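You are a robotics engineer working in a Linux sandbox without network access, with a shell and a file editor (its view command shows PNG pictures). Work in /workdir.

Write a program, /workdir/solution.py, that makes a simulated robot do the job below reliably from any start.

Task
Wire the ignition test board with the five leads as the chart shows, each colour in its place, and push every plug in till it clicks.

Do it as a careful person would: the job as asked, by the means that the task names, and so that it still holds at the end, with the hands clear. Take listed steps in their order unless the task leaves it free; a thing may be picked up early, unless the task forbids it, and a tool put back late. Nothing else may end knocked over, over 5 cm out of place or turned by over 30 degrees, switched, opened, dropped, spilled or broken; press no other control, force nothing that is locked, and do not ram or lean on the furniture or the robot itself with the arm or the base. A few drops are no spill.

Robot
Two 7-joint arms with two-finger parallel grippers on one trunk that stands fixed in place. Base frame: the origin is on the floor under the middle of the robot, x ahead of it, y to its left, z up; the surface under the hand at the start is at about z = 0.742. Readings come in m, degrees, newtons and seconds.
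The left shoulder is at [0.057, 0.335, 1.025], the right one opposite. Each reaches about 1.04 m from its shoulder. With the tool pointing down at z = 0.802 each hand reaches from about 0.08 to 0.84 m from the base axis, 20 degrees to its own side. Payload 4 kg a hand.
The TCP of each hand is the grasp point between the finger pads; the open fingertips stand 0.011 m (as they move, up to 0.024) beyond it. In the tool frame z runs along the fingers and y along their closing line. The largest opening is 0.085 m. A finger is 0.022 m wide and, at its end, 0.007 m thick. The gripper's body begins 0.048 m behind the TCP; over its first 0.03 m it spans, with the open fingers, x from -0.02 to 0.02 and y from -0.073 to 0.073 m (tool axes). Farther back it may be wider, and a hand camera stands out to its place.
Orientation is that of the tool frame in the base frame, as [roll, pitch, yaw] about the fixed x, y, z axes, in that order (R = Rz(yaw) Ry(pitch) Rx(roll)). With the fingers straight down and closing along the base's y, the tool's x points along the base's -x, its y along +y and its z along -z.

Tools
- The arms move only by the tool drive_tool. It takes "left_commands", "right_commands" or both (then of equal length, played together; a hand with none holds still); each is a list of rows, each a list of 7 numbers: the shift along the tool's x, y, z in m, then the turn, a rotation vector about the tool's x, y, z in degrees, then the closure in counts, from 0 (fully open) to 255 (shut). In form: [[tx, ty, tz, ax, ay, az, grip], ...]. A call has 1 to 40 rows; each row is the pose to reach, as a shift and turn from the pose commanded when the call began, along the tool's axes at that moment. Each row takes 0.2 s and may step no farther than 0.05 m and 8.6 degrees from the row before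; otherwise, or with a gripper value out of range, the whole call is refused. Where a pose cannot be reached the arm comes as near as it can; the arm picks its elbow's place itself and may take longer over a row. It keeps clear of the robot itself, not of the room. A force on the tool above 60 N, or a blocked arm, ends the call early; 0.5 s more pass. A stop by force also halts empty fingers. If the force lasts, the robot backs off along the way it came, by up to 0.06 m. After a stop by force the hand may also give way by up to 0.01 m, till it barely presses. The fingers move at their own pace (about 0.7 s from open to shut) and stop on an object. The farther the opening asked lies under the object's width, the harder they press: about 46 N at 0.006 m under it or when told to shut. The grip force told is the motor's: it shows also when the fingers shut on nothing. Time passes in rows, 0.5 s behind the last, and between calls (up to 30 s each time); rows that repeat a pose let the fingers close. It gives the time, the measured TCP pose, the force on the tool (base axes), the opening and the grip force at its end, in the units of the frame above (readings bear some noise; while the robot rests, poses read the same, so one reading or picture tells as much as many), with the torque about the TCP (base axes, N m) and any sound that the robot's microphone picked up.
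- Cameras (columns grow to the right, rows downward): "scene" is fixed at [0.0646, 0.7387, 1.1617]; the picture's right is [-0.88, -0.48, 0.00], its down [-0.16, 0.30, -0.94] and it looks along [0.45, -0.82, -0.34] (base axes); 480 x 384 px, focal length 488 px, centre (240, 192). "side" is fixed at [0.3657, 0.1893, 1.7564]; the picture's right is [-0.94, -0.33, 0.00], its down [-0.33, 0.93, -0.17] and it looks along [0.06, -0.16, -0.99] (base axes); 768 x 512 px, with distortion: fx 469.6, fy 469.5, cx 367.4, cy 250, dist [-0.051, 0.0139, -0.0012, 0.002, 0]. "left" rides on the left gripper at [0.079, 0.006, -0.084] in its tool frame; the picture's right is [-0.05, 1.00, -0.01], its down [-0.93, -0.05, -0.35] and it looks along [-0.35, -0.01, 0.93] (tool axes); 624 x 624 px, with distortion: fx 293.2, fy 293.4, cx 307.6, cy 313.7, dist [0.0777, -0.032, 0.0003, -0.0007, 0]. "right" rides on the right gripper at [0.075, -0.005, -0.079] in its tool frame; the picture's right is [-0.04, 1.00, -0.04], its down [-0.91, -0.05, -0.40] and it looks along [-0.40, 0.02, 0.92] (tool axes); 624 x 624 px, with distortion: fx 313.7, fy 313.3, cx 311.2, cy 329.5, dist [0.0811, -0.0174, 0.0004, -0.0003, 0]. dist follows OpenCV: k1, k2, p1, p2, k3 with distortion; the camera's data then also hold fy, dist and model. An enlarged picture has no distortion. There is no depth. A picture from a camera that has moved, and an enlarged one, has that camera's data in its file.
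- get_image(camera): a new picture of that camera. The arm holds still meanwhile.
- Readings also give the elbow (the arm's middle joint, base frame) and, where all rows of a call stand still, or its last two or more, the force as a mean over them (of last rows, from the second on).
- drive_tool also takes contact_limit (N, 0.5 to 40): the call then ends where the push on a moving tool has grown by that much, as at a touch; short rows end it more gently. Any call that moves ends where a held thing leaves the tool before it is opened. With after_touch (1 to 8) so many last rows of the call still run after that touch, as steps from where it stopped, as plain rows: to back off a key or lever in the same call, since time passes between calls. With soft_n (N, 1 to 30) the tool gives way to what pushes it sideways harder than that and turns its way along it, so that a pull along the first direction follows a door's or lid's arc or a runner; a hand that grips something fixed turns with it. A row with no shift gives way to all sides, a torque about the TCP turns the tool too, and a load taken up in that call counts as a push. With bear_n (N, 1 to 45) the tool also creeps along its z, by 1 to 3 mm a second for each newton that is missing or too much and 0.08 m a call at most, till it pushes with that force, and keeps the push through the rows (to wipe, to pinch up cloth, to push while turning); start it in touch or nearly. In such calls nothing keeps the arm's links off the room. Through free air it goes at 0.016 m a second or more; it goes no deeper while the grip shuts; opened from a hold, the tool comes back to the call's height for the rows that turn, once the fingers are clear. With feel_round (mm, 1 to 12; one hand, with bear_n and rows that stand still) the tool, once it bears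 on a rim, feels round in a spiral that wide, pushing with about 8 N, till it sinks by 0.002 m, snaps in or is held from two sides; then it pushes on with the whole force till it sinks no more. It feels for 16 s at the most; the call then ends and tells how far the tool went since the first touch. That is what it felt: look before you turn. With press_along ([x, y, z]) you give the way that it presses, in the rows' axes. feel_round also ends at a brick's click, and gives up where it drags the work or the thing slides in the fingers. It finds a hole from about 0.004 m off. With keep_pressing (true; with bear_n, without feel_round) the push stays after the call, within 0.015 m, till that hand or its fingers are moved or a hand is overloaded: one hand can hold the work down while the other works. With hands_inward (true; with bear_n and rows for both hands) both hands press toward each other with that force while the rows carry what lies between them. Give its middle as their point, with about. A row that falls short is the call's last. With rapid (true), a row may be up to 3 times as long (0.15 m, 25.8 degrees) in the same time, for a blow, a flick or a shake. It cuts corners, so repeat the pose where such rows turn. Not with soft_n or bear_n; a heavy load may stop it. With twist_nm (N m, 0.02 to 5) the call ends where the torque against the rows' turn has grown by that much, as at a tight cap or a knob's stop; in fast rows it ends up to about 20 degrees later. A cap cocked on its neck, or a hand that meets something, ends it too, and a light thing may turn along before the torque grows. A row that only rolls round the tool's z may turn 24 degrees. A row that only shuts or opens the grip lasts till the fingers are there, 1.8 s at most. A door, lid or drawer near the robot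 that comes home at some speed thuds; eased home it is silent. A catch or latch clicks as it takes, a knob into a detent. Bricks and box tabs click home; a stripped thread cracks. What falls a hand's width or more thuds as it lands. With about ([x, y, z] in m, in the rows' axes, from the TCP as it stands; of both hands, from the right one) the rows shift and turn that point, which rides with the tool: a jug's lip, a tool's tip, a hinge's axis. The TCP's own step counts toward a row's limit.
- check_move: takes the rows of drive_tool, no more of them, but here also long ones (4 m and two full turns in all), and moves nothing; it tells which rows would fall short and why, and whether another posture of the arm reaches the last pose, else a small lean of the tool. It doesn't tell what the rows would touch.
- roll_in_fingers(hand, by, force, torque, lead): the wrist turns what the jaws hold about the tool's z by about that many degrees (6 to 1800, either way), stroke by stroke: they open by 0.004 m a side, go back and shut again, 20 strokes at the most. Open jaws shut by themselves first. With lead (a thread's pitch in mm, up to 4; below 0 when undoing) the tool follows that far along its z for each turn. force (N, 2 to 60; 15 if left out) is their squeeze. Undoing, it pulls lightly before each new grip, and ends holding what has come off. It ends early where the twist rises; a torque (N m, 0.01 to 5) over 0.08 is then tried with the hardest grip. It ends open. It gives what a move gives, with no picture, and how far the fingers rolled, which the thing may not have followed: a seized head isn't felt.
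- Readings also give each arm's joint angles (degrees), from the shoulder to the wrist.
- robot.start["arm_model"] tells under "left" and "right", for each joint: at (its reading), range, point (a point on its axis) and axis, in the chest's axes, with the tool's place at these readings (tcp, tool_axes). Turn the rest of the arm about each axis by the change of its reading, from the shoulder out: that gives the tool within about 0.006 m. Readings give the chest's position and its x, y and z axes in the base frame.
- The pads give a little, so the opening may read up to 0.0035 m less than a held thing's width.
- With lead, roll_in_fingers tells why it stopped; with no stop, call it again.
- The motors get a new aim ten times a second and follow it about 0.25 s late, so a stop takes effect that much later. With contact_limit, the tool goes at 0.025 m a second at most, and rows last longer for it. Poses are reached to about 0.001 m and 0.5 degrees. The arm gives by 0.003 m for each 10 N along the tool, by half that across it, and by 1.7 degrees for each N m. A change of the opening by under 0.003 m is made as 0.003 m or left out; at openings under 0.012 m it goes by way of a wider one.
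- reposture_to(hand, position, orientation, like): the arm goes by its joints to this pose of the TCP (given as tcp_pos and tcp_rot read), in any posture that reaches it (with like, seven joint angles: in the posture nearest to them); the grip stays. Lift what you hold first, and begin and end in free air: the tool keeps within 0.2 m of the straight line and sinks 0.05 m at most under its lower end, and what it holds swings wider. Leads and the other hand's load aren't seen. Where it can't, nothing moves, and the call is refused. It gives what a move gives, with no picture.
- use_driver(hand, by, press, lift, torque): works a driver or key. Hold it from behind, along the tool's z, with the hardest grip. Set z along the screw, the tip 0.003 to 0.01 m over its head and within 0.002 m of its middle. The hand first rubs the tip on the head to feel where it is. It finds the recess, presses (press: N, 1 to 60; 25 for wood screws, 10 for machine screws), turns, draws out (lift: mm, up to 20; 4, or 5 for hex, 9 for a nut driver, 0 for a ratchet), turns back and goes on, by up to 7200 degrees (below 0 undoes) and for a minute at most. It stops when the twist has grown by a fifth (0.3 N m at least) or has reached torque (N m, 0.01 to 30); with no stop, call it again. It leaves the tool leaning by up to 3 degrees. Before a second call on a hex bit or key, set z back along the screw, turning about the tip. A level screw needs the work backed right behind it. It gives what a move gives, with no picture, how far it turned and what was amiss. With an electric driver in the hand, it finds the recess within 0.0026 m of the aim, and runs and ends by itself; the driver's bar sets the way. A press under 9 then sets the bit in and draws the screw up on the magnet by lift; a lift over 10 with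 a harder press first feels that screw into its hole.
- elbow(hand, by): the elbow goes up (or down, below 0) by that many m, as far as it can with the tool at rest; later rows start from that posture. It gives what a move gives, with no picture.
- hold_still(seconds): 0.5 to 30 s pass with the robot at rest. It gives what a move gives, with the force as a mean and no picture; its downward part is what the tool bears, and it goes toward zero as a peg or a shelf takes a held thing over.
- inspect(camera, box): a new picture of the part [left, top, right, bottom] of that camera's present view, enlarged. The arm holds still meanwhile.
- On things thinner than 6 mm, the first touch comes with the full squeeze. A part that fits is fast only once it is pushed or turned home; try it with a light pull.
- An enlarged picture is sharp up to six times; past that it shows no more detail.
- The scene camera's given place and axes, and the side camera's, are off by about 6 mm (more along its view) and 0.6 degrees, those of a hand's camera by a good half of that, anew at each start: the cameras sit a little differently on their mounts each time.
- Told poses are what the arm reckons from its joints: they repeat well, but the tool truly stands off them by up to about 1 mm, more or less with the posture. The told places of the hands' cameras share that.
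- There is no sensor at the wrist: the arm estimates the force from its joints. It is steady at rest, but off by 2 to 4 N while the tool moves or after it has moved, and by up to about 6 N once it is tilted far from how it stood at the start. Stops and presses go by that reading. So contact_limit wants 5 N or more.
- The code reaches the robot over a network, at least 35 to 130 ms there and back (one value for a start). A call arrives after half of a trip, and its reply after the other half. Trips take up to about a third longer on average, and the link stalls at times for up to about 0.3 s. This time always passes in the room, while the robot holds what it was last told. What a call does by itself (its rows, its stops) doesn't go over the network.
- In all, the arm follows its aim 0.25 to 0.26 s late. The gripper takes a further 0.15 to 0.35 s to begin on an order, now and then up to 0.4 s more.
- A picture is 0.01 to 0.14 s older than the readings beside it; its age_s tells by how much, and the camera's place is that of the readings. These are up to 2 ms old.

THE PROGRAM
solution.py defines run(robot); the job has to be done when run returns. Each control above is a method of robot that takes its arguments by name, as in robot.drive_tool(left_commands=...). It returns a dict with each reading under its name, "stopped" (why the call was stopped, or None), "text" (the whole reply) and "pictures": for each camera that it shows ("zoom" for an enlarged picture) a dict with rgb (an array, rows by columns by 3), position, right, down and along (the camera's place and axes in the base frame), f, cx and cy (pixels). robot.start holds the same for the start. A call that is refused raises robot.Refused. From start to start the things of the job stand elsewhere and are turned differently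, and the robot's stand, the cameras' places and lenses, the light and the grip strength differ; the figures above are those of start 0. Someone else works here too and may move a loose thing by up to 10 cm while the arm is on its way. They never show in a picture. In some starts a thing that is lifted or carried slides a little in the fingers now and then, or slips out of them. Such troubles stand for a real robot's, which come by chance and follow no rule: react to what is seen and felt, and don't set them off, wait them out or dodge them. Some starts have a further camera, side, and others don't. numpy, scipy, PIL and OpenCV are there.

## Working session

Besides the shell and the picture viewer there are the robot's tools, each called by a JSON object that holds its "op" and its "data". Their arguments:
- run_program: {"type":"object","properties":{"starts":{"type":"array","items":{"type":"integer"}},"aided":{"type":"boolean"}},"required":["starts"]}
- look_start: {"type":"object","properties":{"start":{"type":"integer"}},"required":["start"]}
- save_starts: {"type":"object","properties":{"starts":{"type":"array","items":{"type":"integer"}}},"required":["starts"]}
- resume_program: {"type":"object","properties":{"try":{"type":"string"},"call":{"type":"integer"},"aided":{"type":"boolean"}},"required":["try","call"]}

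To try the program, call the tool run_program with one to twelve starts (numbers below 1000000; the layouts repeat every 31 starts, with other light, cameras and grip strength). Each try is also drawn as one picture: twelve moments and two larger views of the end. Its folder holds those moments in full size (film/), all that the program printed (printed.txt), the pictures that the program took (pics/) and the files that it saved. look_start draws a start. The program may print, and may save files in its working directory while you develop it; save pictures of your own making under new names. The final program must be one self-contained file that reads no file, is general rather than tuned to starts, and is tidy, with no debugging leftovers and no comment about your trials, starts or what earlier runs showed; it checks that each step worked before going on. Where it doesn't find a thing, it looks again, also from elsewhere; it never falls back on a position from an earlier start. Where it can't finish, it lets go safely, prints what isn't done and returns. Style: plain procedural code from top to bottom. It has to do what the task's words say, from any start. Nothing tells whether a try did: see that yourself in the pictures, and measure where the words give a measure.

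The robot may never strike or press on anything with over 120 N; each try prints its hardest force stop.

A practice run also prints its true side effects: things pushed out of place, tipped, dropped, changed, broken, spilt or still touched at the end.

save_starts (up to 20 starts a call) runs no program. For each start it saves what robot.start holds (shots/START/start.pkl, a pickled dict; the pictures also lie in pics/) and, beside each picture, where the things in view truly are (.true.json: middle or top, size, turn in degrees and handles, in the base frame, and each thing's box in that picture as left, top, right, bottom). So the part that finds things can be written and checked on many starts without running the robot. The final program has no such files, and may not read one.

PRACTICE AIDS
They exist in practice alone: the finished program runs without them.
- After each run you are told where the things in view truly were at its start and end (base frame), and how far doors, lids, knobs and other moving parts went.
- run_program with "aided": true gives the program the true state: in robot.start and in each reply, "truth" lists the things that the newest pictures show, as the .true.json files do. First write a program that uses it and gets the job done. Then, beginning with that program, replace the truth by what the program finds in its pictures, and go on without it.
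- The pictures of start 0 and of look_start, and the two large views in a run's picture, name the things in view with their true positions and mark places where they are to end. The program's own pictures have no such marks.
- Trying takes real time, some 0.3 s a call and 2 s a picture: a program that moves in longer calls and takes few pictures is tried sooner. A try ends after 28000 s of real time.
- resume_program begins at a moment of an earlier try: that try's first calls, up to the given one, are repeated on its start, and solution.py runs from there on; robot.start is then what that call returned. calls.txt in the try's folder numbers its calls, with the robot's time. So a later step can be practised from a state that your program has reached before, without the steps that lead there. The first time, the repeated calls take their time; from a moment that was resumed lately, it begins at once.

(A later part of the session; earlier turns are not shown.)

```bash
cd /workdir && sed -n 1,420p solution.py
```

```text
"""Wire the ignition test board as its chart shows.

The hand cameras are calibrated on the fingers, find the row of sockets and read the chart. Each
plug is then measured from several sides, gripped across its body, lined up with its socket and
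pushed in, stroke by stroke, till it clicks; where the board gives way, the other hand holds it.
Plugs that can't be gripped are first drawn clear by their cords. Last, every seat is looked over.
"""
import itertools

import cv2
import numpy as np
from scipy import ndimage
from scipy.optimize import least_squares
from scipy.spatial import cKDTree
from scipy.spatial.transform import Rotation

SIDES = {"left": 1.0, "right": -1.0}
OTHER = {"left": "right", "right": "left"}
UP = np.array([0.0, 0.0, 1.0])
HUES = {"red": 2.0, "orange": 25.0, "yellow": 49.0, "green": 124.0, "blue": 221.0}
COLOURS = list(HUES)

# Shapes in metres at nominal size; the true size follows from the sockets' spacing.
SOCKETS = np.array([260, 190, 120, 80, 40, 0, -40, -95, -135, -190, -230]) / 1000
SOCKET_HEIGHT = 0.030
BODY_HALF, BODY_RADIUS, BODY_ROUND = 0.013, 0.006, 0.002
PIN_LENGTH, PIN_RADIUS = 0.015, 0.0018
ON_RIM, PAST_RIM, PAST_SEAT = 0.0025, 0.0045, PIN_LENGTH + 0.003
TAIL_LENGTH, TAIL_RADII = 0.010, (0.0042, 0.003)
CORD_RADIUS, HANGING_LENGTH = 0.0018, 0.435
ROUGH_TABLE_Z = 0.742
# The case and the five parts on it, in the board's frame: (from, to).
BOARD_BOXES = np.array([[[0, -265, -900], [120, 316, 66]], [[46, -264, -900], [112, -156, 160]],
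                        [[60, -135, -900], [100, -95, 100]], [[42, -3, -900], [107, 83, 93]],
                        [[68, 163, -900], [92, 217, 93]], [[41, 240, -900], [100, 283, 118]]]) / 1000
CASE, PARTS = BOARD_BOXES[0], BOARD_BOXES[1:]

# The robot.
FINGERTIP, PAD_HALF, PAD_THICK = 0.024, 0.011, 0.007
UPPER_ARM, FOREARM, WRIST_TO_TCP = 0.42, 0.302, 0.31
WRIST_REACH = UPPER_ARM + FOREARM
TRAVEL_HEIGHT = ROUGH_TABLE_Z + 0.215
PUSH_STIFFNESS, HOLD_STIFFNESS = 1800, 1000
LIGHT_HOLD, FIRM_HOLD, HOLD_SLOPE = 25, 45, 65
PAD_EDGES = np.array([[[11, 44.22, -25], [11, 44.22, 3]], [[11, 49.26, -25], [11, 49.26, 3]],
                      [[11, 42.65, -25], [11, 42.65, 3]], [[-11, 42.65, -25], [-11, 42.65, 3]],
                      [[11, 45, -26.6], [11, 48.5, -26.6]], [[10, 42.65, -26.6], [-10, 42.65, -26.6]],
                      [[3, 42.65, 10.86], [-3, 42.65, 10.86]]]) / 1000
POSTURE = [-35, 30, -55, 100, -145, -60, -40]


# ---------------------------------------------------------------- moving

def heading(yaw, pitch=0.0):
    yaw, pitch = np.radians(yaw), np.radians(pitch)
    return np.array([np.cos(yaw) * np.cos(pitch), np.sin(yaw) * np.cos(pitch), np.sin(pitch)])


def wrap(angle):
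    return (angle + 180.0) % 360.0 - 180.0


def yaw_of(direction):
    return np.degrees(np.arctan2(direction[1], direction[0]))


def frame(yaw, pitch=0.0, roll=0.0):
    """Axes with x along the heading (pitch raises it), y to its left and z up."""
    return Rotation.from_euler("ZYX", [yaw, -pitch, roll], degrees=True).as_matrix()


def tool_axes(yaw, tilt):
    """Fingers down and closing across the heading; the hand leans back by tilt."""
    return frame(yaw, tilt) @ np.diag([-1.0, 1.0, -1.0])


def axes_between(first, second, part):
    """The tool's axes part of the way, turning by way of straight ahead rather than the shortest way."""
    angles = np.array([[yaw_of(-axes[:, 0]), np.degrees(np.arcsin(-axes[2, 0]))] for axes in (first, second)])
    return tool_axes(*(angles[0] + part * (angles[1] - angles[0])))


def turn_between(first, second):
    return Rotation.from_matrix(first.T @ second).as_rotvec(degrees=True)


def pose_of(job, hand):
    reading = job["reading"]
    axes = Rotation.from_euler("xyz", reading[hand + "_tcp_rot"], degrees=True).as_matrix()
    return np.array(reading[hand + "_tcp_pos"], float), axes


def force_of(job, hand):
    return np.array(job["reading"][hand + "_contact_force"], float)


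def row_to(origin, pose, grip):
    shift = origin[1].T @ (pose[0] - origin[0])
    return [*shift.tolist(), *turn_between(origin[1], pose[1]).tolist(), grip]


def drive(job, hand, poses, step=0.04, **options):
    """Go through the poses on straight lines. False if the arm was stopped."""
    path = [job["aim"][hand]]
    for point, axes in poses:
        begin, begin_axes = path[-1]
        turn = turn_between(begin_axes, axes)
        count = int(np.ceil(max(np.linalg.norm(point - begin) / step, np.linalg.norm(turn) / 8, 1)))
        for part in np.arange(1, count + 1) / count:
            turned = Rotation.from_rotvec(turn * part, degrees=True).as_matrix()
            path.append((begin + (point - begin) * part, begin_axes @ turned))
    for first in range(1, len(path), 40):
        piece = path[first:first + 40]
        rows = [row_to(job["aim"][hand], pose, job["grip"][hand]) for pose in piece]
        job["reading"] = job["robot"].drive_tool(**{hand + "_commands": rows}, **options)
        job["heard"] += str(job["reading"].get("heard", ""))
        if job["reading"]["stopped"]:
            job["knocked"] |= "passed its limit" in job["reading"]["stopped"]
            job["aim"][hand] = pose_of(job, hand)
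            return False
        job["aim"][hand] = piece[-1]
    return True


def is_at(job, hand, pose):
    point, axes = pose_of(job, hand)
    return (np.linalg.norm(point - pose[0]) < 0.004
            and np.linalg.norm(turn_between(axes, pose[1])) < 1.5)


def move(job, hand, poses, step=0.04, **options):
    """A drive through free air. False if the hand didn't arrive."""
    for way in (poses, poses[-1:]):
        if not drive(job, hand, way, step, **options):
            return False
        if is_at(job, hand, poses[-1]):
            return True
        job["aim"][hand] = pose_of(job, hand)
    return False


def trim(job, hand, point, offset, within):
    """Correct the hand's place till the tool's point at offset stands at point."""
    for _ in range(3):
        tcp, axes = pose_of(job, hand)
        error = point - tcp - axes @ offset
        if np.linalg.norm(error) < within:
            return
        drive(job, hand, [(job["aim"][hand][0] + 0.8 * error, job["aim"][hand][1])])


def closure(opening):
    return int(np.clip(np.interp(opening, [0, 0.0215, 0.0353, 0.085], [255, 190, 150, 0]), 0, 255))


def set_opening(job, hand, opening):
    job["grip"][hand] = closure(opening)
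    drive(job, hand, [job["aim"][hand]] * 2)
    return job["reading"][hand + "_width"]


def stretch(job, hand, pose):
    """How far the wrist is from the shoulder."""
    return np.linalg.norm(pose[0] - WRIST_TO_TCP * pose[1][:, 2] - job["shoulder"][hand])


def can_follow(job, hand, poses):
    rows = [row_to(job["aim"][hand], pose, job["grip"][hand]) for pose in poses]
    try:
        return "fall short" not in job["robot"].check_move(**{hand + "_commands": rows})["text"]
    except job["robot"].Refused:
        return False


def rest_pose(hand):
    return np.array([0.44, 0.42 * SIDES[hand], ROUGH_TABLE_Z + 0.28]), tool_axes(0, 0)


def reset_posture(job, hand):
    """Take the posture with the wrist turned over, which lets the hand turn far both ways."""
    for x, y, z in ((0.44, 0.36, 0.30), (0.38, 0.30, 0.34), (0.48, 0.25, 0.34)):
        try:
            job["reading"] = job["robot"].reposture_to(
                hand=hand, position=[x, y * SIDES[hand], ROUGH_TABLE_Z + z],
                orientation=[180, 0, 180], like=POSTURE)
        except job["robot"].Refused:
            continue
        job["aim"][hand] = pose_of(job, hand)
        return True
    return False


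def is_cramped(job, hand):
    joints = job["reading"][hand + "_joint angles"]
    return joints[1] < 3 or not -140 < joints[2] < 30 or joints[5] > 0


def within_reach(job, hand, pose):
    """The pose, drawn toward the shoulder as far as the arm's length asks."""
    point, axes = pose
    while stretch(job, hand, (point, axes)) > WRIST_REACH - 0.005:
        point = point - 0.002 * heading(yaw_of(point - job["shoulder"][hand]))
    return point, axes


def unfolded(job, hand, tip, axes):
    """A pose for the fingertips, leaning back less where the arm would have to fold over its shoulder."""
    elbow = job["shoulder"][hand] + UPPER_ARM * UP
    while axes[2, 0] < 0.1 and np.linalg.norm(tip - (FINGERTIP + WRIST_TO_TCP) * axes[:, 2] - elbow) < FOREARM:
        axes = axes @ Rotation.from_euler("y", 2, degrees=True).as_matrix()
    return within_reach(job, hand, (tip - FINGERTIP * axes[:, 2], axes))


def raised(job, hand, pose, height):
    return within_reach(job, hand, (np.maximum(pose[0], [-9, -9, height]), pose[1]))


def travel(job, hand, pose):
    """Bring the empty hand to a pose, over all that stands on the table."""
    if stretch(job, hand, pose) > WRIST_REACH:
        return False
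    for again in (True, False):
        way = [raised(job, hand, job["aim"][hand], TRAVEL_HEIGHT), raised(job, hand, pose, TRAVEL_HEIGHT), pose]
        yaws = [yaw_of(-axes[:, 0]) for _, axes in way[:2]]
        if abs(yaws[0] - yaws[1]) > 120:
            way.insert(1, ((way[0][0] + way[1][0]) / 2, tool_axes(np.mean(yaws), 0)))
        if not is_cramped(job, hand) and can_follow(job, hand, way) and move(job, hand, way):
            return True
        if again:
            move(job, hand, [raised(job, hand, job["aim"][hand], TRAVEL_HEIGHT + 0.05)])
            reset_posture(job, hand)
    return False


def rest(job, hand):
    if not is_at(job, hand, rest_pose(hand)):
        travel(job, hand, rest_pose(hand))
        if job["reading"][hand + "_joint angles"][2] < -95:
            reset_posture(job, hand)
            move(job, hand, [rest_pose(hand)])


# ---------------------------------------------------------------- pictures

def place_camera(view, correction):
    """Set the view's pose from the told one and the correction of the camera's mount."""
    position, axes = view["told"]
    view["position"] = position + correction[:3] @ axes
    view["axes"] = Rotation.from_rotvec(correction[3:6]).as_matrix() @ axes


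def look(job, hand, box=None):
    """A picture of a hand's camera, or an enlarged part of it."""
    if box is None:
        picture = job["robot"].get_image(camera=hand)["pictures"][hand]
    else:
        picture = job["robot"].inspect(camera=hand, box=[int(v) for v in box])["pictures"]["zoom"]
    return as_view(job, hand, picture)


def as_view(job, hand, picture):
    left, _, right = np.linalg.svd(np.array([picture["right"], picture["down"], picture["along"]]))
    view = {"hand": hand, "rgb": np.asarray(picture["rgb"]),
            "told": (np.array(picture["position"], float), left @ right),
            "focal": np.array([picture["f"], picture.get("fy", picture["f"])]),
            "centre": np.array([picture["cx"], picture["cy"]]) - 0.5,
            "dist": np.array(picture.get("dist", np.zeros(5)), float)}
    place_camera(view, job["correction"][hand])
    view["tool"] = pose_of(job, hand)
    view["opening"] = job["reading"][hand + "_width"]
    return view


def project(view, points):
    local = (np.asarray(points) - view["position"]) @ view["axes"].T
    depth = np.maximum(local[..., 2], 1e-4)
    x, y = local[..., 0] / depth, local[..., 1] / depth
    k1, k2, p1, p2 = view["dist"][:4]
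    r2 = np.minimum(x * x + y * y, 2.5)
    grow = 1 + k1 * r2 + k2 * r2 * r2
    bent = np.stack([x * grow + 2 * p1 * x * y + p2 * (r2 + 2 * x * x),
                     y * grow + 2 * p2 * x * y + p1 * (r2 + 2 * y * y)], -1)
    return bent * view["focal"] + view["centre"]


def on_plane(view, pixels, point, normal):
    """Where the pixels' rays meet a plane."""
    flat = (np.reshape(pixels, (-1, 1, 2)) - view["centre"]) / view["focal"]
    if len(flat):
        flat = cv2.undistortPoints(flat, np.eye(3), view["dist"])
    rays = np.c_[flat.reshape(-1, 2), np.ones(len(flat))] @ view["axes"]
    return view["position"] + rays * ((point - view["position"]) @ normal / (rays @ normal))[:, None]


def pixels_per_metre(view, point):
    return view["focal"][0] / max((point - view["position"]) @ view["axes"][2], 0.02)


def look_at(job, hand, point, radius):
    """An enlarged picture of what lies within radius of a point."""
    view = dict(job["camera"][hand])
    tcp, axes = pose_of(job, hand)
    view["told"] = tcp + axes @ view["mount"][0], view["mount"][1] @ axes.T
    place_camera(view, job["correction"][hand])
    size = min(view["rgb"].shape[:2])
    half = int(np.clip(radius * pixels_per_metre(view, point), size / 12, size / 2))
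    middle = np.clip(project(view, point), half, size - half).astype(int)
    return look(job, hand, [*(middle - half), *(middle + half)])


def pick_pixels(image, pixels, outside):
    """The image's values at the nearest pixels."""
    x, y = np.moveaxis(np.rint(np.clip(pixels, -5, 5000)).astype(int), -1, 0)
    inside = (x >= 0) & (y >= 0) & (x < image.shape[1]) & (y < image.shape[0])
    return np.where(inside, image[y * inside, x * inside], outside)


def disc(size):
    return cv2.getStructuringElement(cv2.MORPH_ELLIPSE, (int(size) | 1,) * 2)


def nearest_colour(hue):
    return np.argmin([np.abs(wrap(hue - middle)) for middle in HUES.values()], axis=0)


def sample(image, pixels):
    return cv2.remap(image, pixels.astype(np.float32), None, cv2.INTER_CUBIC, borderMode=cv2.BORDER_REPLICATE)


def pad_edges(view, side):
    """Points along the edges of an open finger's pad, and the way across each in the picture."""
    tcp, axes = view["tool"]
    points = tcp + np.linspace(PAD_EDGES[:, 0], PAD_EDGES[:, 1], 12, axis=1) * [1, side, 1] @ axes.T
    along = np.gradient(project(view, points), axis=1)
    return points, along[..., ::-1] * [1, -1] / np.linalg.norm(along, axis=-1, keepdims=True)


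def calibrate(job, hand):
    """Find how the camera truly sits on the hand, by the pads of the open fingers."""
    tcp, axes = pose_of(job, hand)
    job["correction"][hand] = np.zeros(6)
    views = {side: look_at(job, hand, tcp + axes @ [0.004, side * 0.046, -0.008], 0.032) for side in (-1, 1)}
    shifts = np.mgrid[-11:11.1:0.4, -11:11.1:0.4, -15:15.1:1.0].reshape(3, -1).T / 1000
    scores = np.zeros(len(shifts))
    for side, view in views.items():
        view["smooth"] = cv2.GaussianBlur(view["rgb"].astype(np.float32), (0, 0), 1.0) + 8
        down, right = np.gradient(np.log(view["smooth"]), axis=(0, 1))
        for points, across in zip(*pad_edges(view, side)):
            edge = np.tanh(np.abs(right * across[0, 0] + down * across[0, 1]).max(2) / 0.04)
            edge = cv2.GaussianBlur(edge, (0, 0), 2.5)
            for point in points[1::3]:
                scores += pick_pixels(edge, project(view, point - shifts @ view["axes"]), 0.1)
    spread = np.repeat([0.004, 0.007], 3)
    correction = np.r_[shifts[scores.argmax()], 0, 0, 0]
    for span in (7, 6, 4, 3):
        found = []
        steps = np.arange(-span - 1, span + 1.01, 0.1)
        for side, view in views.items():
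            place_camera(view, correction)
            points, across = (part.reshape(-1, part.shape[-1]) for part in pad_edges(view, side))
            pixels = project(view, points)
            profile = sample(view["smooth"], pixels[:, None] + steps[:, None] * across[:, None])
            change = np.linalg.norm(profile[:, 20:] - profile[:, :-20], axis=-1) / profile.mean((1, 2))[:, None]
            offset = steps[10:-10][change.argmax(1)]
            good = (change.max(1) > 0.06) & (np.abs(offset) < span - 0.05)
            found.append((view, points[good], (pixels + offset[:, None] * across)[good], across[good]))

        def errors(values):
            misses = []
            for view, points, pixels, across in found:
                place_camera(view, values * spread)
                misses.append(((project(view, points) - pixels) * across).sum(1) * 5 / span)
            return np.concatenate([values, *misses])

        fit = least_squares(errors, correction / spread, loss="cauchy")
        correction = fit.x * spread
    job["correction"][hand] = correction
    return (np.abs(fit.fun[6:]) < 1).sum() > 110


# ---------------------------------------------------------------- the board and its chart
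# A board is [x, y, z, yaw, size]: the foot of its middle socket, and the way plugs go in.

def from_board(board, local):
    """Base frame point of (into the board, to the left, up from the table)."""
    return board[:3] + np.asarray(local, float) @ frame(board[3]).T


def to_board(board, points):
    return (np.asarray(points) - board[:3]) @ frame(board[3])


def socket_points(board):
    return from_board(board, board[4] * np.array([[0, along, SOCKET_HEIGHT] for along in SOCKETS]))


def find_holes(view):
    """Pixels of small dark ovals that stand alone on a plain, pale ground."""
    grey = cv2.GaussianBlur(view["rgb"].astype(np.float32).mean(2), (0, 0), 0.7)
    ground = cv2.morphologyEx(grey, cv2.MORPH_CLOSE, np.ones((61, 61), np.uint8))
    count, labels, stats, centres = cv2.connectedComponentsWithStats(
        (grey < 0.55 * ground).astype(np.uint8))
    circle = np.array([heading(a)[:2] for a in range(0, 360, 12)])
    holes = []
    for label in range(1, count):
        x, y, wide, high, area = stats[label]
        if area < 6 or max(wide, high) > 58 or area < 0.5 * wide * high:
            continue
        rows, columns = np.nonzero(labels[y:y + high, x:x + wide] == label)
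        spread, axes = np.linalg.eigh(np.cov(columns, rows) + np.eye(2) / 12)
        radii = 2 * np.sqrt(spread)
        if radii[1] > 2.6 * radii[0] or area < 0.8 * np.pi * radii.prod():
            continue
        ring = np.vstack([centres[label] + circle * (radii * k + 2) @ axes.T for k in (1.4, 1.8)])
        around = pick_pixels(grey, ring, 0)
        pale = np.median(around)
        if np.sort(around)[12 if radii[0] > 6 else 0] < 0.8 * pale or pale < 0.7 * ground[y, x]:
            continue
        patch = np.s_[max(y - 2, 0):y + high + 2, max(x - 2, 0):x + wide + 2]
        weight = np.clip((0.75 - grey[patch] / pale) / 0.35, 0, 1)
```

{"op": "run_program", "data": {"starts": [157,166]}}

```text
start 157: the program ran to its end; ended at 1349 s after 767 calls; force stops 0; side effects: none; picture: runs/050_start157/film.png
truly, at the start (base frame, m): red lead middle [0.428, -0.086, 0.746]; red plug middle [0.524, -0.126, 0.748], turned -133.0 degrees; red plug middle [0.513, -0.175, 0.748], turned -138.0 degrees; orange lead middle [0.323, -0.304, 0.744]; orange plug middle [0.455, -0.298, 0.748], turned -102.0 degrees; orange plug middle [0.41, -0.34, 0.748], turned -88.0 degrees; green lead middle [0.466, 0.043, 0.744]; green plug middle [0.549, 0.147, 0.748], turned -39.0 degrees; green plug middle [0.567, 0.054, 0.748], turned -36.0 degrees; blue lead middle [0.416, -0.176, 0.744]; blue plug middle [0.485, -0.276, 0.748], turned -161.0 degrees; blue plug middle [0.451, -0.27, 0.748], turned -132.0 degrees; yellow lead middle [0.399, -0.019, 0.745]; yellow plug middle [0.529, -0.029, 0.748], turned -103.0 degrees; yellow plug middle [0.48, -0.031, 0.748], turned -82.0 degrees; ignition test board middle [0.613, -0.134, 0.816], turned -97.0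 degrees
truly, at the end (base frame, m): red lead middle [0.432, -0.315, 0.753]; red plug middle [0.546, -0.277, 0.77], turned -95.0 degrees; red plug middle [0.537, -0.365, 0.77], turned -95.0 degrees; orange lead middle [0.453, -0.211, 0.758]; orange plug middle [0.554, -0.189, 0.77], turned -95.0 degrees; orange plug middle [0.55, -0.24, 0.77], turned -95.0 degrees; green lead middle [0.447, -0.222, 0.754]; green plug middle [0.558, -0.152, 0.77], turned -95.0 degrees; green plug middle [0.541, -0.328, 0.77], turned -95.0 degrees; blue lead middle [0.463, -0.005, 0.761]; blue plug middle [0.573, 0.024, 0.77], turned -95.0 degrees; blue plug middle [0.564, -0.078, 0.77], turned -95.0 degrees; yellow lead middle [0.478, 0.057, 0.764]; yellow plug middle [0.567, -0.041, 0.77], turned -96.0 degrees; yellow plug middle [0.579, 0.088, 0.77], turned 84.0 degrees; dowel sleeve middle [0.44, 0.412, 0.76], turned -131.0 degrees
10 of 10 plugs are home.

start 166: the program ran to its end; ended at 1572 s after 848 calls; force stops 0; side effects: none; picture: runs/050_start166/film.png
truly, at the start (base frame, m): red lead middle [0.366, -0.028, 0.746]; red plug middle [0.49, -0.044, 0.749], turned -109.0 degrees; red plug middle [0.458, -0.081, 0.749], turned -100.0 degrees; orange lead middle [0.331, -0.196, 0.745]; orange plug middle [0.436, -0.253, 0.749], turned -123.0 degrees; orange plug middle [0.413, -0.271, 0.749], turned -128.0 degrees; green lead middle [0.35, 0.176, 0.746]; green plug middle [0.47, 0.196, 0.749], turned -92.0 degrees; green plug middle [0.457, 0.16, 0.749], turned -80.0 degrees; blue lead middle [0.384, -0.106, 0.746]; blue plug middle [0.495, -0.139, 0.749], turned -118.0 degrees; blue plug middle [0.472, -0.186, 0.749], turned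 -121.0 degrees; yellow lead middle [0.392, 0.115, 0.746]; yellow plug middle [0.502, 0.101, 0.749], turned -115.0 degrees; yellow plug middle [0.495, 0.049, 0.749], turned -113.0 degrees; ignition test board middle [0.627, -0.032, 0.821], turned -102.0 degrees
truly, at the end (base frame, m): red lead middle [0.408, -0.199, 0.756]; red plug middle [0.506, -0.264, 0.772], turned 78.0 degrees; red plug middle [0.526, -0.172, 0.772], turned 88.0 degrees; orange lead middle [0.433, -0.107, 0.768]; orange plug middle [0.545, -0.081, 0.772], turned -103.0 degrees; orange plug middle [0.534, -0.134, 0.772], turned 78.0 degrees; green lead middle [0.438, -0.11, 0.764]; green plug middle [0.553, -0.042, 0.772], turned 79.0 degrees; green plug middle [0.514, -0.225, 0.772], turned 95.0 degrees; blue lead middle [0.481, 0.106, 0.759]; blue plug middle [0.569, 0.035, 0.772], turned -102.0 degrees; blue plug middle [0.591, 0.141, 0.772], turned -101.0 degrees; yellow lead middle [0.494, 0.165, 0.764]; yellow plug middle [0.577, 0.074, 0.772], turned -102.0 degrees; yellow plug middle [0.605, 0.209, 0.772], turned -82.0 degrees; dowel sleeve middle [0.518, 0.451, 0.761], turned -80.0 degrees
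10 of 10 plugs are home.
```

```bash
cd /workdir && cat src/40_leads.py
```

```text
# ---------------------------------------------------------------- seeing the leads
# A plug is {"colour": index, "pose": [x, y, z, yaw, pitch, roll]}: its body's middle and the
# way its pin points. In a view's labels, values under 0 are no lead:

TABLE, ELSE, UNSEEN = -1, -2, -3


def tint(rgb):
    red, green, blue = np.moveaxis(np.log(rgb + 8), -1, 0)
    return np.stack([red - green, blue - (red + green) / 2], -1)


def label_colours(job, view):
    """Sort the pixels into the leads' colours; the warm ones are told from the wood beside them."""
    board = job["board"]
    rgb = view["smooth"] = cv2.GaussianBlur(view["rgb"].astype(np.float32), (0, 0), 0.8)
    hue, saturation, value = np.moveaxis(cv2.cvtColor(rgb, cv2.COLOR_RGB2HSV), -1, 0)
    view["hue"], view["chroma"] = hue, saturation * value
    tcp, axes = view["tool"]
    reach = np.interp(view["opening"], [0.03, 0.085], [FINGERTIP, 0.012]) + 0.002
    tips = [[PAD_HALF, side * (view["opening"] / 2 + PAD_THICK), reach] for side in (-1, 1)]
    view["finger_row"] = project(view, tcp + tips @ axes.T)[:, 1].min()

    rows, columns = np.mgrid[4:rgb.shape[0]:8, 4:rgb.shape[1]:8].reshape(2, -1)
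    spots = to_board(board, on_plane(view, np.c_[columns, rows], board[:3], UP))
    wood = ((rows < view["finger_row"]) & (np.abs(spots[:, 0] + 0.17) < 0.16) & (np.abs(spots[:, 1]) < 0.42)
            & (np.abs(wrap(hue[rows, columns] - 45)) < 55) & (saturation[rows, columns] > 0.1))
    if wood.sum() > 150:
        job["wood"] = np.median(rgb[rows[wood], columns[wood]], axis=0)
    wood = job["wood"]
    cord = 2 * CORD_RADIUS * view["focal"][0] / (1.3 * (view["position"][2] - board[2]))

    # Against the wood as white, a thin cord keeps its hue however much it is blurred into the table.
    angle, vivid, top = np.moveaxis(cv2.cvtColor((rgb / wood).astype(np.float32), cv2.COLOR_RGB2HSV), -1, 0)
    angle, bright, near = wrap(angle), value / wood.max(), disc(min(cord + 2, 9))
    strong = (vivid > 0.25) & ((vivid * top > 0.5 * cv2.dilate(vivid * top, near)) | (vivid > 0.8 * cv2.dilate(vivid, near)))
    thin = cv2.morphologyEx(vivid, cv2.MORPH_TOPHAT, disc(min(3 * cord + 2, 15))) > 0.3
    counts = ndimage.gaussian_filter1d(np.histogram(angle[strong], 60, (0, 60))[0] * 1.0, 3)
    low, high = 8 + counts[8:20].argmin(), 38 + counts[38:48].argmin()
    red = (angle > -35) & (angle < low) & ((wrap(hue) < 14) | (rgb[..., 1] < 0.8 * wood[1]))
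    yellow = (angle >= high) & (angle < 95) & (hue > 36)
    masks = [red & (bright > 0.45),
             ~red & ~yellow & (angle > 0) & (angle < high + 10) & (bright > 1.0),
             yellow & (bright > 1.0),
             (np.abs(wrap(angle - 153)) < 35) & (saturation > 0.25) & (bright > 0.35),
             (np.abs(wrap(angle - 230)) < 15) & (hue > 190) & (saturation > np.where(thin, 0.15, 0.43)) & (bright > 0.45)]
    unlike = np.linalg.norm(tint(rgb) - tint(wood), axis=-1)
    labels = np.where((unlike < 0.25) & (bright > 0.4), TABLE, ELSE).astype(np.int8)
    for colour, mask in enumerate(masks):
        mask = cv2.morphologyEx((mask & strong).astype(np.uint8), cv2.MORPH_OPEN, disc(min(cord / 3, 5)))
        labels[mask > 0] = colour
    view["labels"] = labels
    return view


def labels_at(view, points):
    pixels = project(view, points)
    return np.where(pixels[..., 1] < view["finger_row"], pick_pixels(view["labels"], pixels, UNSEEN), UNSEEN)


def table_grid(board, low, high, cell):
    """Points on the table between two corners of the board's frame."""
    x, y = np.mgrid[low[0]:high[0]:cell, low[1]:high[1]:cell]
    return from_board(board, np.stack([x, y, 0 * x], -1))


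def is_off_board(board, points):
    local = to_board(board, points)[..., :2] / board[4]
    return ((local < CASE[0, :2]) | (local > CASE[1, :2])).any(-1)


def plug_stencil():
    """Points (mm) on and around a plug seen from above, and what its colour there counts."""
    groups = [(range(-11, 12, 2), (-4, 0, 4), 1.0), ((-15, -18, -21), (-2.3, 2.3), 0.25),
              ((-25, -28, -31), (0,), 0.15), (range(-12, 13, 4), (-10, 10), -0.35),
              ((17, 20, 23, 26), (-3, 0, 3), -0.4), ((-19, -23, -27), (-7, 7), -0.25)]
    return np.array([[x, y, weight / len(xs) / len(ys)] for xs, ys, weight in groups for x in xs for y in ys])


def spot_plugs(job, views, colours, low, high):
    """Likely plugs in a part of the table, the likeliest first."""
    board, stencil = job["board"], plug_stencil()
    grid = table_grid(board, low, high, 0.001)
    yaws = np.arange(0, 360, 7.5)
    offsets = np.array([stencil[:, :2] @ frame(yaw)[:2, :2].T * board[4] for yaw in yaws])
    offsets = np.rint(offsets).astype(int)
    found = []
    for height in (0.006, 0.011, 0.017, 0.023, 0.030, 0.038):
        seen = np.array([labels_at(view, grid + height * board[4] * UP) for view in views])
        looks = np.maximum((seen != UNSEEN).sum(0), 1 if height < 0.012 else 2)
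        leads = [cv2.morphologyEx((labels >= 0).astype(np.uint8), cv2.MORPH_CLOSE, disc(5)) for labels in seen]
        covered = (sum(leads) >= looks) & is_off_board(board, grid)
        for colour in colours:
            share = np.pad(covered * (0.4 + 0.6 * np.sqrt((seen == colour).sum(0) / looks)), 40)
            thick = cv2.blur(share, (9, 9))
            cells = 2 * np.argwhere(thick[::2, ::2] > 0.66)[:1500]
            if not len(cells):
                continue
            where = cells[:, None, None] + offsets
            scores = share[where[..., 0], where[..., 1]] @ stencil[:, 2]
            for cell, score in zip(cells - 40, scores):
                point = grid[tuple(cell)] + height * board[4] * UP
                found.append({"colour": colour, "score": score.max() - 2 * height,
                              "pose": np.r_[point, wrap(yaws[score.argmax()] + board[3]), 0, 0]})
    plugs = []
    for plug in sorted(found, key=lambda plug: -plug["score"]):
        if plug["score"] > 0.6 and not any(overlap(plug, other) for other in plugs):
            plugs.append(plug)
    return plugs


def in_plug(pose, points):
    return (points - pose[:3]) @ frame(*pose[3:])


def from_plug(pose, local):
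    return pose[:3] + np.asarray(local) @ frame(*pose[3:]).T


def overlap(plug, other):
    along, across, _ = np.abs((plug["pose"][:3] - other["pose"][:3]) @ frame(other["pose"][3]))
    return plug["colour"] == other["colour"] and along < 0.027 and across < 0.009


def plug_parts(size):
    """Body, tail and pin, each as the corners of a convex shape."""
    def ring(x, radius):
        return [[x, *(radius * heading(a)[:2])] for a in range(0, 360, 20)]

    octant = np.array([heading(a, b) for a in (0, 30, 60, 90) for b in (0, 30, 60)] + [UP])
    core = np.array([BODY_HALF, BODY_RADIUS, BODY_RADIUS]) - BODY_ROUND
    body = np.vstack([(core + BODY_ROUND * octant) * [a, b, c]
                      for a in (-1, 1) for b in (-1, 1) for c in (-1, 1)])
    tail = ring(-BODY_HALF, TAIL_RADII[0]) + ring(-BODY_HALF - TAIL_LENGTH, TAIL_RADII[1])
    end = BODY_HALF + PIN_LENGTH
    pin = ring(BODY_HALF, PIN_RADIUS) + ring(end - 0.002, PIN_RADIUS) + ring(end, PIN_RADIUS / 2)
    return [size * np.array(part) for part in (body, tail, pin)]


def outline(view, pose, parts):
    """Points of the plug's outline in a view: (in the plug's frame, outward way, on the pin)."""
    hulls = []
    for part in parts:
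        pixels = project(view, from_plug(pose, part)).astype(np.float32)
        order = cv2.convexHull(pixels, returnPoints=False)[:, 0]
        hulls.append((pixels[np.r_[order, order[0]]], part[np.r_[order, order[0]]]))
    millimetre = pixels_per_metre(view, pose[:3]) / 1000
    found = []
    for number, (pixels, points) in enumerate(hulls):
        sides = np.diff(pixels, axis=0)
        run = np.r_[0, np.cumsum(np.linalg.norm(sides, axis=1) + 1e-6)]
        for at in np.arange(0, run[-1], millimetre * (0.5 if number == 2 else 1)):
            k = np.searchsorted(run, at, "right") - 1
            share = (at - run[k]) / (run[k + 1] - run[k])
            pixel = (pixels[k] + share * sides[k]).tolist()
            if all(cv2.pointPolygonTest(hull[0], pixel, True) < -0.7 * millimetre
                   for other, hull in enumerate(hulls) if other != number):
                outward = np.array([sides[k, 1], -sides[k, 0]]) / (run[k + 1] - run[k])
                found.append([*(points[k] + share * (points[k + 1] - points[k])), *outward, number == 2])
    found = np.reshape(found, (-1, 6))
    return found[:, :3], found[:, 3:5], found[:, 5] > 0


def colour_strength(view, colour):
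    """How strongly each pixel shows a lead's colour."""
    if ("strength", colour) not in view:
        own = view["labels"] == colour
        middle = HUES[COLOURS[colour]]
        middle += np.median(wrap(view["hue"][own] - middle)) if own.any() else 0
        wide = 18 if colour < 3 else 55
        gate = np.clip(2 - 2 * np.abs(wrap(view["hue"] - middle)) / wide, 0, 1)
        level = np.median(view["chroma"][own]) if own.any() else 100
        view["strength", colour] = (view["chroma"] * gate / level).astype(np.float32)
    return view["strength", colour]


def behind_pads(view, points):
    """Which points a finger of the view's own hand hides or touches."""
    tcp, axes = view["tool"]
    eye, points = (view["position"] - tcp) @ axes, (points - tcp) @ axes
    way = points + np.linspace(0, 0.4, 25)[:, None, None] * (eye - points)
    return ((np.abs(way[..., 0]) < PAD_HALF + 0.001) & (way[..., 2] < FINGERTIP + 0.001)
            & (np.abs(way[..., 1]) > view["opening"] / 2 - 0.0015)).any(0)


def find_edges(view, plug, parts, within):
    """For points of the outline, the edge in the picture near each: (points, pixels, outward)."""
    points, outward, on_pin = outline(view, plug["pose"], parts)
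    shown = ~behind_pads(view, from_plug(plug["pose"], points))
    points, outward, on_pin = points[shown], outward[shown], on_pin[shown]
    if not len(points):
        return points, outward, outward, 0
    pixels = project(view, from_plug(plug["pose"], points))
    span = max(within * pixels_per_metre(view, plug["pose"][:3]), 2.5)
    steps = np.arange(-span - 1.5, span + 1.6, 0.25)
    where = (pixels[:, None] + steps[:, None] * outward[:, None]).astype(np.float32)
    strength = cv2.remap(colour_strength(view, plug["colour"]), where, None, cv2.INTER_LINEAR,
                         borderMode=cv2.BORDER_REPLICATE)
    rgb = cv2.remap(view["smooth"], where, None, cv2.INTER_LINEAR, borderMode=cv2.BORDER_REPLICATE)
    look_of = np.dstack([tint(rgb) * 2.5, np.log(rgb.mean(-1) + 8) * 0.5])
    fall = np.where(on_pin[:, None], np.linalg.norm(look_of[:, :-12] - look_of[:, 12:], axis=-1),
                    strength[:, :-12] - strength[:, 12:])
    steps = steps[6:-6]
    best = (fall * (1 - 0.5 * (steps / span) ** 2)).argmax(1)
    good = (fall[np.arange(len(best)), best] > 0.12) & (best > 0) & (best < len(steps) - 1)
    edges = pixels + steps[best][:, None] * outward
    return points[good], edges[good], outward[good], len(points)


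def fit_plug(job, views, plug, doubts, searches=(0.004, 0.0025, 0.0012, 0.0007), with_pin=True):
    """Fit the plug's outline to the pictures. doubts(pose) weighs what is known beforehand.

    The result's "support" is the share of the outline that lies on an edge.
    """
    parts = plug_parts(job["board"][4])[:3 if with_pin else 2]
    plug = dict(plug, support=0.0)
    for within in searches:
        edges = [(view, *find_edges(view, plug, parts, within)) for view in views]

        def misses(pose):
            return np.concatenate([((project(view, from_plug(pose, points)) - pixels) * outward).sum(1)
                                   / pixels_per_metre(view, pose[:3]) for view, points, pixels, outward, _ in edges])

        def errors(pose):
            miss = misses(pose) / (within / 4)
            return np.r_[np.sign(miss) * np.sqrt(np.log1p(miss ** 2)), doubts(pose)]

        if sum(len(edge[1]) for edge in edges) < 12:
            return dict(plug, support=0.0)
        plug["pose"] = least_squares(errors, plug["pose"], x_scale=[0.001] * 3 + [3, 3, 10], max_nfev=15).x
        plug["support"] = (np.abs(misses(plug["pose"])) < 0.0004).sum() / sum(edge[4] for edge in edges)
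    return plug


def fit_lying_plug(job, views, plug):
    """Fit a plug on the table, trying it both ways round, on a face and on an edge, level and then tipped."""
    def better(best, guess):
        fit = fit_plug(job, views, dict(plug, pose=guess), lambda pose: (pose - guess) / [1, 1, 0.004, 99, 7, 8])
        return max(best, fit, key=lambda fit: fit["support"])

    best = {"support": -1}
    for slide, swing, pitch in ((0, 0, 0), (0, 0, 22), (0, 0, -22), (0, 18, 10), (0, -18, 10),
                                (0.008, 0, 15), (-0.008, 0, 15), (0.008, 0, -15), (-0.008, 0, -15)):
        for turn, roll in itertools.product((0, 180), (0, 45)):
            best = better(best, plug["pose"] + [*slide * heading(plug["pose"][3]), turn + swing, pitch, roll])
        best = better(best, best["pose"] * [1, 1, 1, 1, -1, -1] + [0, 0, 0, 180, 0, 0])
        if best["support"] > 0.72:
            break
    best["pose"][3] = wrap(best["pose"][3])
    return best


def lead_beads(job, views, low, high, cell):
    """The leads in a part of the table as balls: rows of x, y, z, radius, colour."""
    board = job["board"]
    heights = np.r_[CORD_RADIUS * board[4]:0.062:1.5 * cell]
    grid = table_grid(board, low, high, cell)
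    best, beside = np.zeros((len(COLOURS), *grid.shape[:2], 3)), is_off_board(board, grid)
    for view in views:
        view["depth"] = sum(cv2.distanceTransform((view["labels"] == colour).astype(np.uint8), cv2.DIST_L2, 5)
                            for colour in range(len(COLOURS)))
    for height in heights:
        cells = np.argwhere((labels_at(views[0], grid + height * UP) != TABLE) & beside)
        points = grid[tuple(cells.T)] + height * UP
        seen = np.array([labels_at(view, points) for view in views])
        keep = ((seen >= 0) | (seen == UNSEEN)).all(0) & (seen >= 0).any(0)
        cells, points, seen = cells[keep], points[keep], seen[:, keep]
        room = np.array([pick_pixels(view["depth"], project(view, points), 0)
                         * ((points - view["position"]) @ view["axes"][2]) / view["focal"][0] for view in views])
        for colour in range(len(COLOURS)):
            count = (seen == colour).sum(0)
            radius = np.minimum(np.where(seen == colour, room, 1).min(0), height + 0.001)
            score = radius * (0.6 + 0.4 * count / len(views)) * (1 - 4 * height)
            better = (count >= (2 if height > 0.007 else 1)) & (score > best[(colour, *cells.T, 0)])
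            better &= count + (seen == UNSEEN).sum(0) >= 2
            best[(colour, *cells[better].T)] = np.c_[score, 0 * score + height, radius][better]
    beads = []
    for colour, layer in enumerate(best):
        score = layer[..., 0]
        ridge = (layer[..., 2] > 0.0009) & (score >= 0.8 * ndimage.maximum_filter(score, 3))
        beads.append(np.c_[grid[ridge] + layer[ridge, 1:2] * UP, layer[ridge, 2], np.full(ridge.sum(), colour)])
    return np.vstack(beads)


def trace_cord(beads, plug):
    """Follow a plug's cord from its body on: the points, and how far along each lies."""
    own = beads[beads[:, 4] == plug["colour"], :3]
    path = list(from_plug(plug["pose"], [[-0.015, 0, 0], [-0.019, 0, 0], [-0.023, 0, 0]]))
    while len(path) < 80 and len(own):
        ahead, aside, up = ((own - path[-1]) @ frame(yaw_of(path[-1] - path[-3]))).T
        cost = np.where((ahead > 0.0035) & (ahead < 0.026) & (np.abs(aside) < 0.0015 + 0.5 * ahead),
                        ahead + 2.5 * np.abs(aside) + 0.2 * np.abs(up), np.inf)
        if np.isinf(cost.min()):
            break
        near = own[np.linalg.norm(own[:, :2] - own[cost.argmin(), :2], axis=1) < 0.0025]
        path.append(np.r_[near[:, :2].mean(0), np.median(near[:, 2])])
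    path = np.array(path)
    path[:, 2] = ndimage.median_filter(path[:, 2], 5, mode="nearest")
    return path, 0.015 + np.r_[0, np.cumsum(np.linalg.norm(np.diff(path[:, :2], axis=0), axis=1))]


def is_lead(job, views, plug):
    """Whether this is a lead's plug: a thing of its colour on a tray has no bare table round it, and no cord."""
    board = job["board"]
    ring = plug["pose"][:3] + [radius * heading(yaw) for yaw in range(0, 360, 10) for radius in (0.025, 0.035)]
    seen = []
    for view in views:
        before = to_board(board, on_plane(view, project(view, ring), board[:3], UP))[:, 0] < -0.005
        seen += list(labels_at(view, ring[before | is_off_board(board, ring + 0.06 * heading(board[3]))]))
    clutter = seen.count(ELSE) / max(len(seen) - seen.count(UNSEEN), 20)
    return clutter < (0.55 if trace_cord(job["scene"]["beads"], plug)[1][-1] > 0.09 else 0.3)


def runs_on(views, plug):
    """How surely the cord runs on where this plug's pin should be, from 0 to 1."""
    arcs = [[radius * heading(yaw) for yaw in range(-40, 41, 4)] for radius in (0.017, 0.021, 0.025, 0.029)]
    seen = [labels_at(view, from_plug(plug["pose"], arcs)) for view in views]
    return np.mean([(labels == plug["colour"]).any(1) for labels in seen if (labels != UNSEEN).any()] or 0) ** 2


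def overview(job, shift=(0, 0)):
    """Both cameras look down on the table before the board."""
    board = job["board"]
    for hand in sorted(SIDES, key=lambda hand: job["aim"][hand][0][2]):
        job["grip"][hand] = 0
        point = from_board(board, [shift[0] - 0.17, shift[1] + 0.025 + 0.17 * SIDES[hand], 0.29])
        travel(job, hand, within_reach(job, hand, (point, tool_axes(board[3], 6))))
    views = [label_colours(job, look(job, hand)) for hand in SIDES]
    low, high = (-0.44, -0.50), (0.05, 0.56)
    scene = job["scene"] = {"views": views, "beads": lead_beads(job, views, low, high, 0.0015)}
    scene["plugs"] = [plug for plug in spot_plugs(job, views, range(len(COLOURS)), low, high) if is_lead(job, views, plug)]
    for plug in scene["plugs"]:
        plug["score"] += 4 * min(trace_cord(scene["beads"], plug)[1][-1], 0.1) - 0.3 * runs_on(views, plug)


def close_look(job, hand, point):
    """Three near pictures of a point; they also renew the scene's beads round it."""
    board, scene = job["board"], job["scene"]
    rest(job, OTHER[hand])
    job["grip"][hand] = 0
    views = []
    for back, left, tilt in ((0.04, 0.11, 0), (0.04, -0.11, 0), (0.17, 0.0, 8)):
        axes = tool_axes(board[3], tilt)
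        tcp = point + frame(board[3]) @ [-back, left * SIDES[hand], 0] - axes @ job["camera"][hand]["mount"][0]
        pose = within_reach(job, hand, (np.r_[max(tcp[0], 0.27), tcp[1], board[2] + 0.21], axes))
        if not (views and move(job, hand, [pose])):
            travel(job, hand, pose)
        views.append(label_colours(job, look_at(job, hand, point, 0.10)))
    spot = to_board(board, point)[:2]
    far = np.abs(to_board(board, scene["beads"][:, :3])[:, :2] - spot).max(1) > 0.075
    scene["beads"] = np.vstack([scene["beads"][far], lead_beads(job, views, spot - 0.075, spot + 0.075, 0.0008)])
    return views


def amend_beads(job, views, plug, neighbours):
    """Drop the false beads that a plug's own colour makes above it, and add its neighbours' pins."""
    beads, middle = job["scene"]["beads"], plug["pose"][:3]
    backed = np.zeros(len(beads), bool)
    for view in views:
        behind = on_plane(view, project(view, beads[:, :3]), middle, UP)
        along, left, _ = ((behind - middle) @ frame(plug["pose"][3])).T
        backed |= (np.abs(along + 0.003) < 0.018) & (np.abs(left) < 0.008)
    false = backed & (beads[:, 4] == plug["colour"]) & (beads[:, 2] > middle[2] + 0.012)
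    pins = [[*from_plug(other["pose"], [along * job["board"][4], 0, 0]), PIN_RADIUS, ELSE]
            for other in neighbours if other["score"] > 1 and not overlap(plug, other)
            for along in np.linspace(BODY_HALF + 0.002, BODY_HALF + PIN_LENGTH - 0.001, 16)]
    job["scene"]["beads"] = np.vstack([beads[~false], *pins])


def measure_plug(job, hand, plug):
    """The plug as it is seen from near, or None if it isn't there."""
    middle = plug["pose"][:3]
    views = close_look(job, hand, middle - 0.015 * heading(plug["pose"][3]))
    spot = to_board(job["board"], middle)[:2]
    loose = [other for other in spot_plugs(job, views, range(len(COLOURS)), spot - 0.07, spot + 0.07)
             if not is_seated(job, other)]
    near = [other for other in loose
            if other["colour"] == plug["colour"] and np.linalg.norm(other["pose"][:2] - middle[:2]) < 0.03]
    fits = [fit_lying_plug(job, views, other) for other in near[:3]]
    log('close', [(f['pose'], round(float(f['score']), 2), round(float(f['support']), 2)) for f in fits])  #DEV
    fits = [fit for fit in fits if fit["support"] > 0.35 and not is_seated(job, fit) and is_lead(job, views, fit)]
    if not fits:
        return None
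    best = max(fits, key=lambda fit: fit["support"] - 20 * np.linalg.norm(fit["pose"][:2] - middle[:2]))
    amend_beads(job, views, best, loose)
    return best


def cord_end(job, colour):
    """A stand-in for a plug that is out of sight: where its cord comes nearest to the board."""
    beads = job["scene"]["beads"]
    own = beads[beads[:, 4] == colour, :3]
    for end in own[np.argsort(-to_board(job["board"], own)[:, 0])][::5]:
        yaw = yaw_of(end - own[np.linalg.norm(own[:, :2] - end[:2], axis=1) < 0.02].mean(0))
        plug = {"colour": colour, "pose": np.r_[end + 0.02 * heading(yaw), yaw, 0, 0]}
        if trace_cord(beads, plug)[1][-1] > 0.12:
            return plug
    return None


def is_seated(job, plug):
    """Whether this is one of the plugs that have been pushed home."""
    into, left, up = to_board(job["board"], plug["pose"][:3])
    return any(colour == plug["colour"] and abs(left - SOCKETS[socket] * job["board"][4]) < 0.01
               and into + 0.8 * up > -0.02 for socket, colour in job["seated"].items())
```

```bash
cd /workdir && awk 'length>120 {print FILENAME": "FNR": "length": "$0}' src/*.py | grep -v '#DEV$'; cat runs/050_start157/printed.txt runs/050_start166/printed.txt
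```

```text
src/40_leads.py: 38: 125:     strong = (vivid > 0.25) & ((vivid * top > 0.5 * cv2.dilate(vivid * top, near)) | (vivid > 0.8 * cv2.dilate(vivid, near)))
src/40_leads.py: 48: 122:              (np.abs(wrap(angle - 230)) < 15) & (hue > 190) & (saturation > np.where(thin, 0.15, 0.43)) & (bright > 0.45)]
src/40_leads.py: 333: 123:     scene["plugs"] = [plug for plug in spot_plugs(job, views, range(len(COLOURS)), low, high) if is_lead(job, views, plug)]
src/50_grip.py: 271: 123:     if width is None or not holds_body(job, hand) or all(abs(width - body_width(job, r)) > allowed for r in (0, roll, 45)):
src/50_grip.py: 344: 123:     corners = np.array([to_board(board, top[0] + FINGERTIP * top[1][:, 2])[:2], [-depth, left], [-depth, end[1]], end[:2]])
src/90_main.py: 132: 121:                 lay_down(job, hand, seen["pose"][:3], {hand, pusher_for(job, socket)}, other_end, tilt=laying_tilt(held))
10 of 10 plugs are home.
10 of 10 plugs are home.
```

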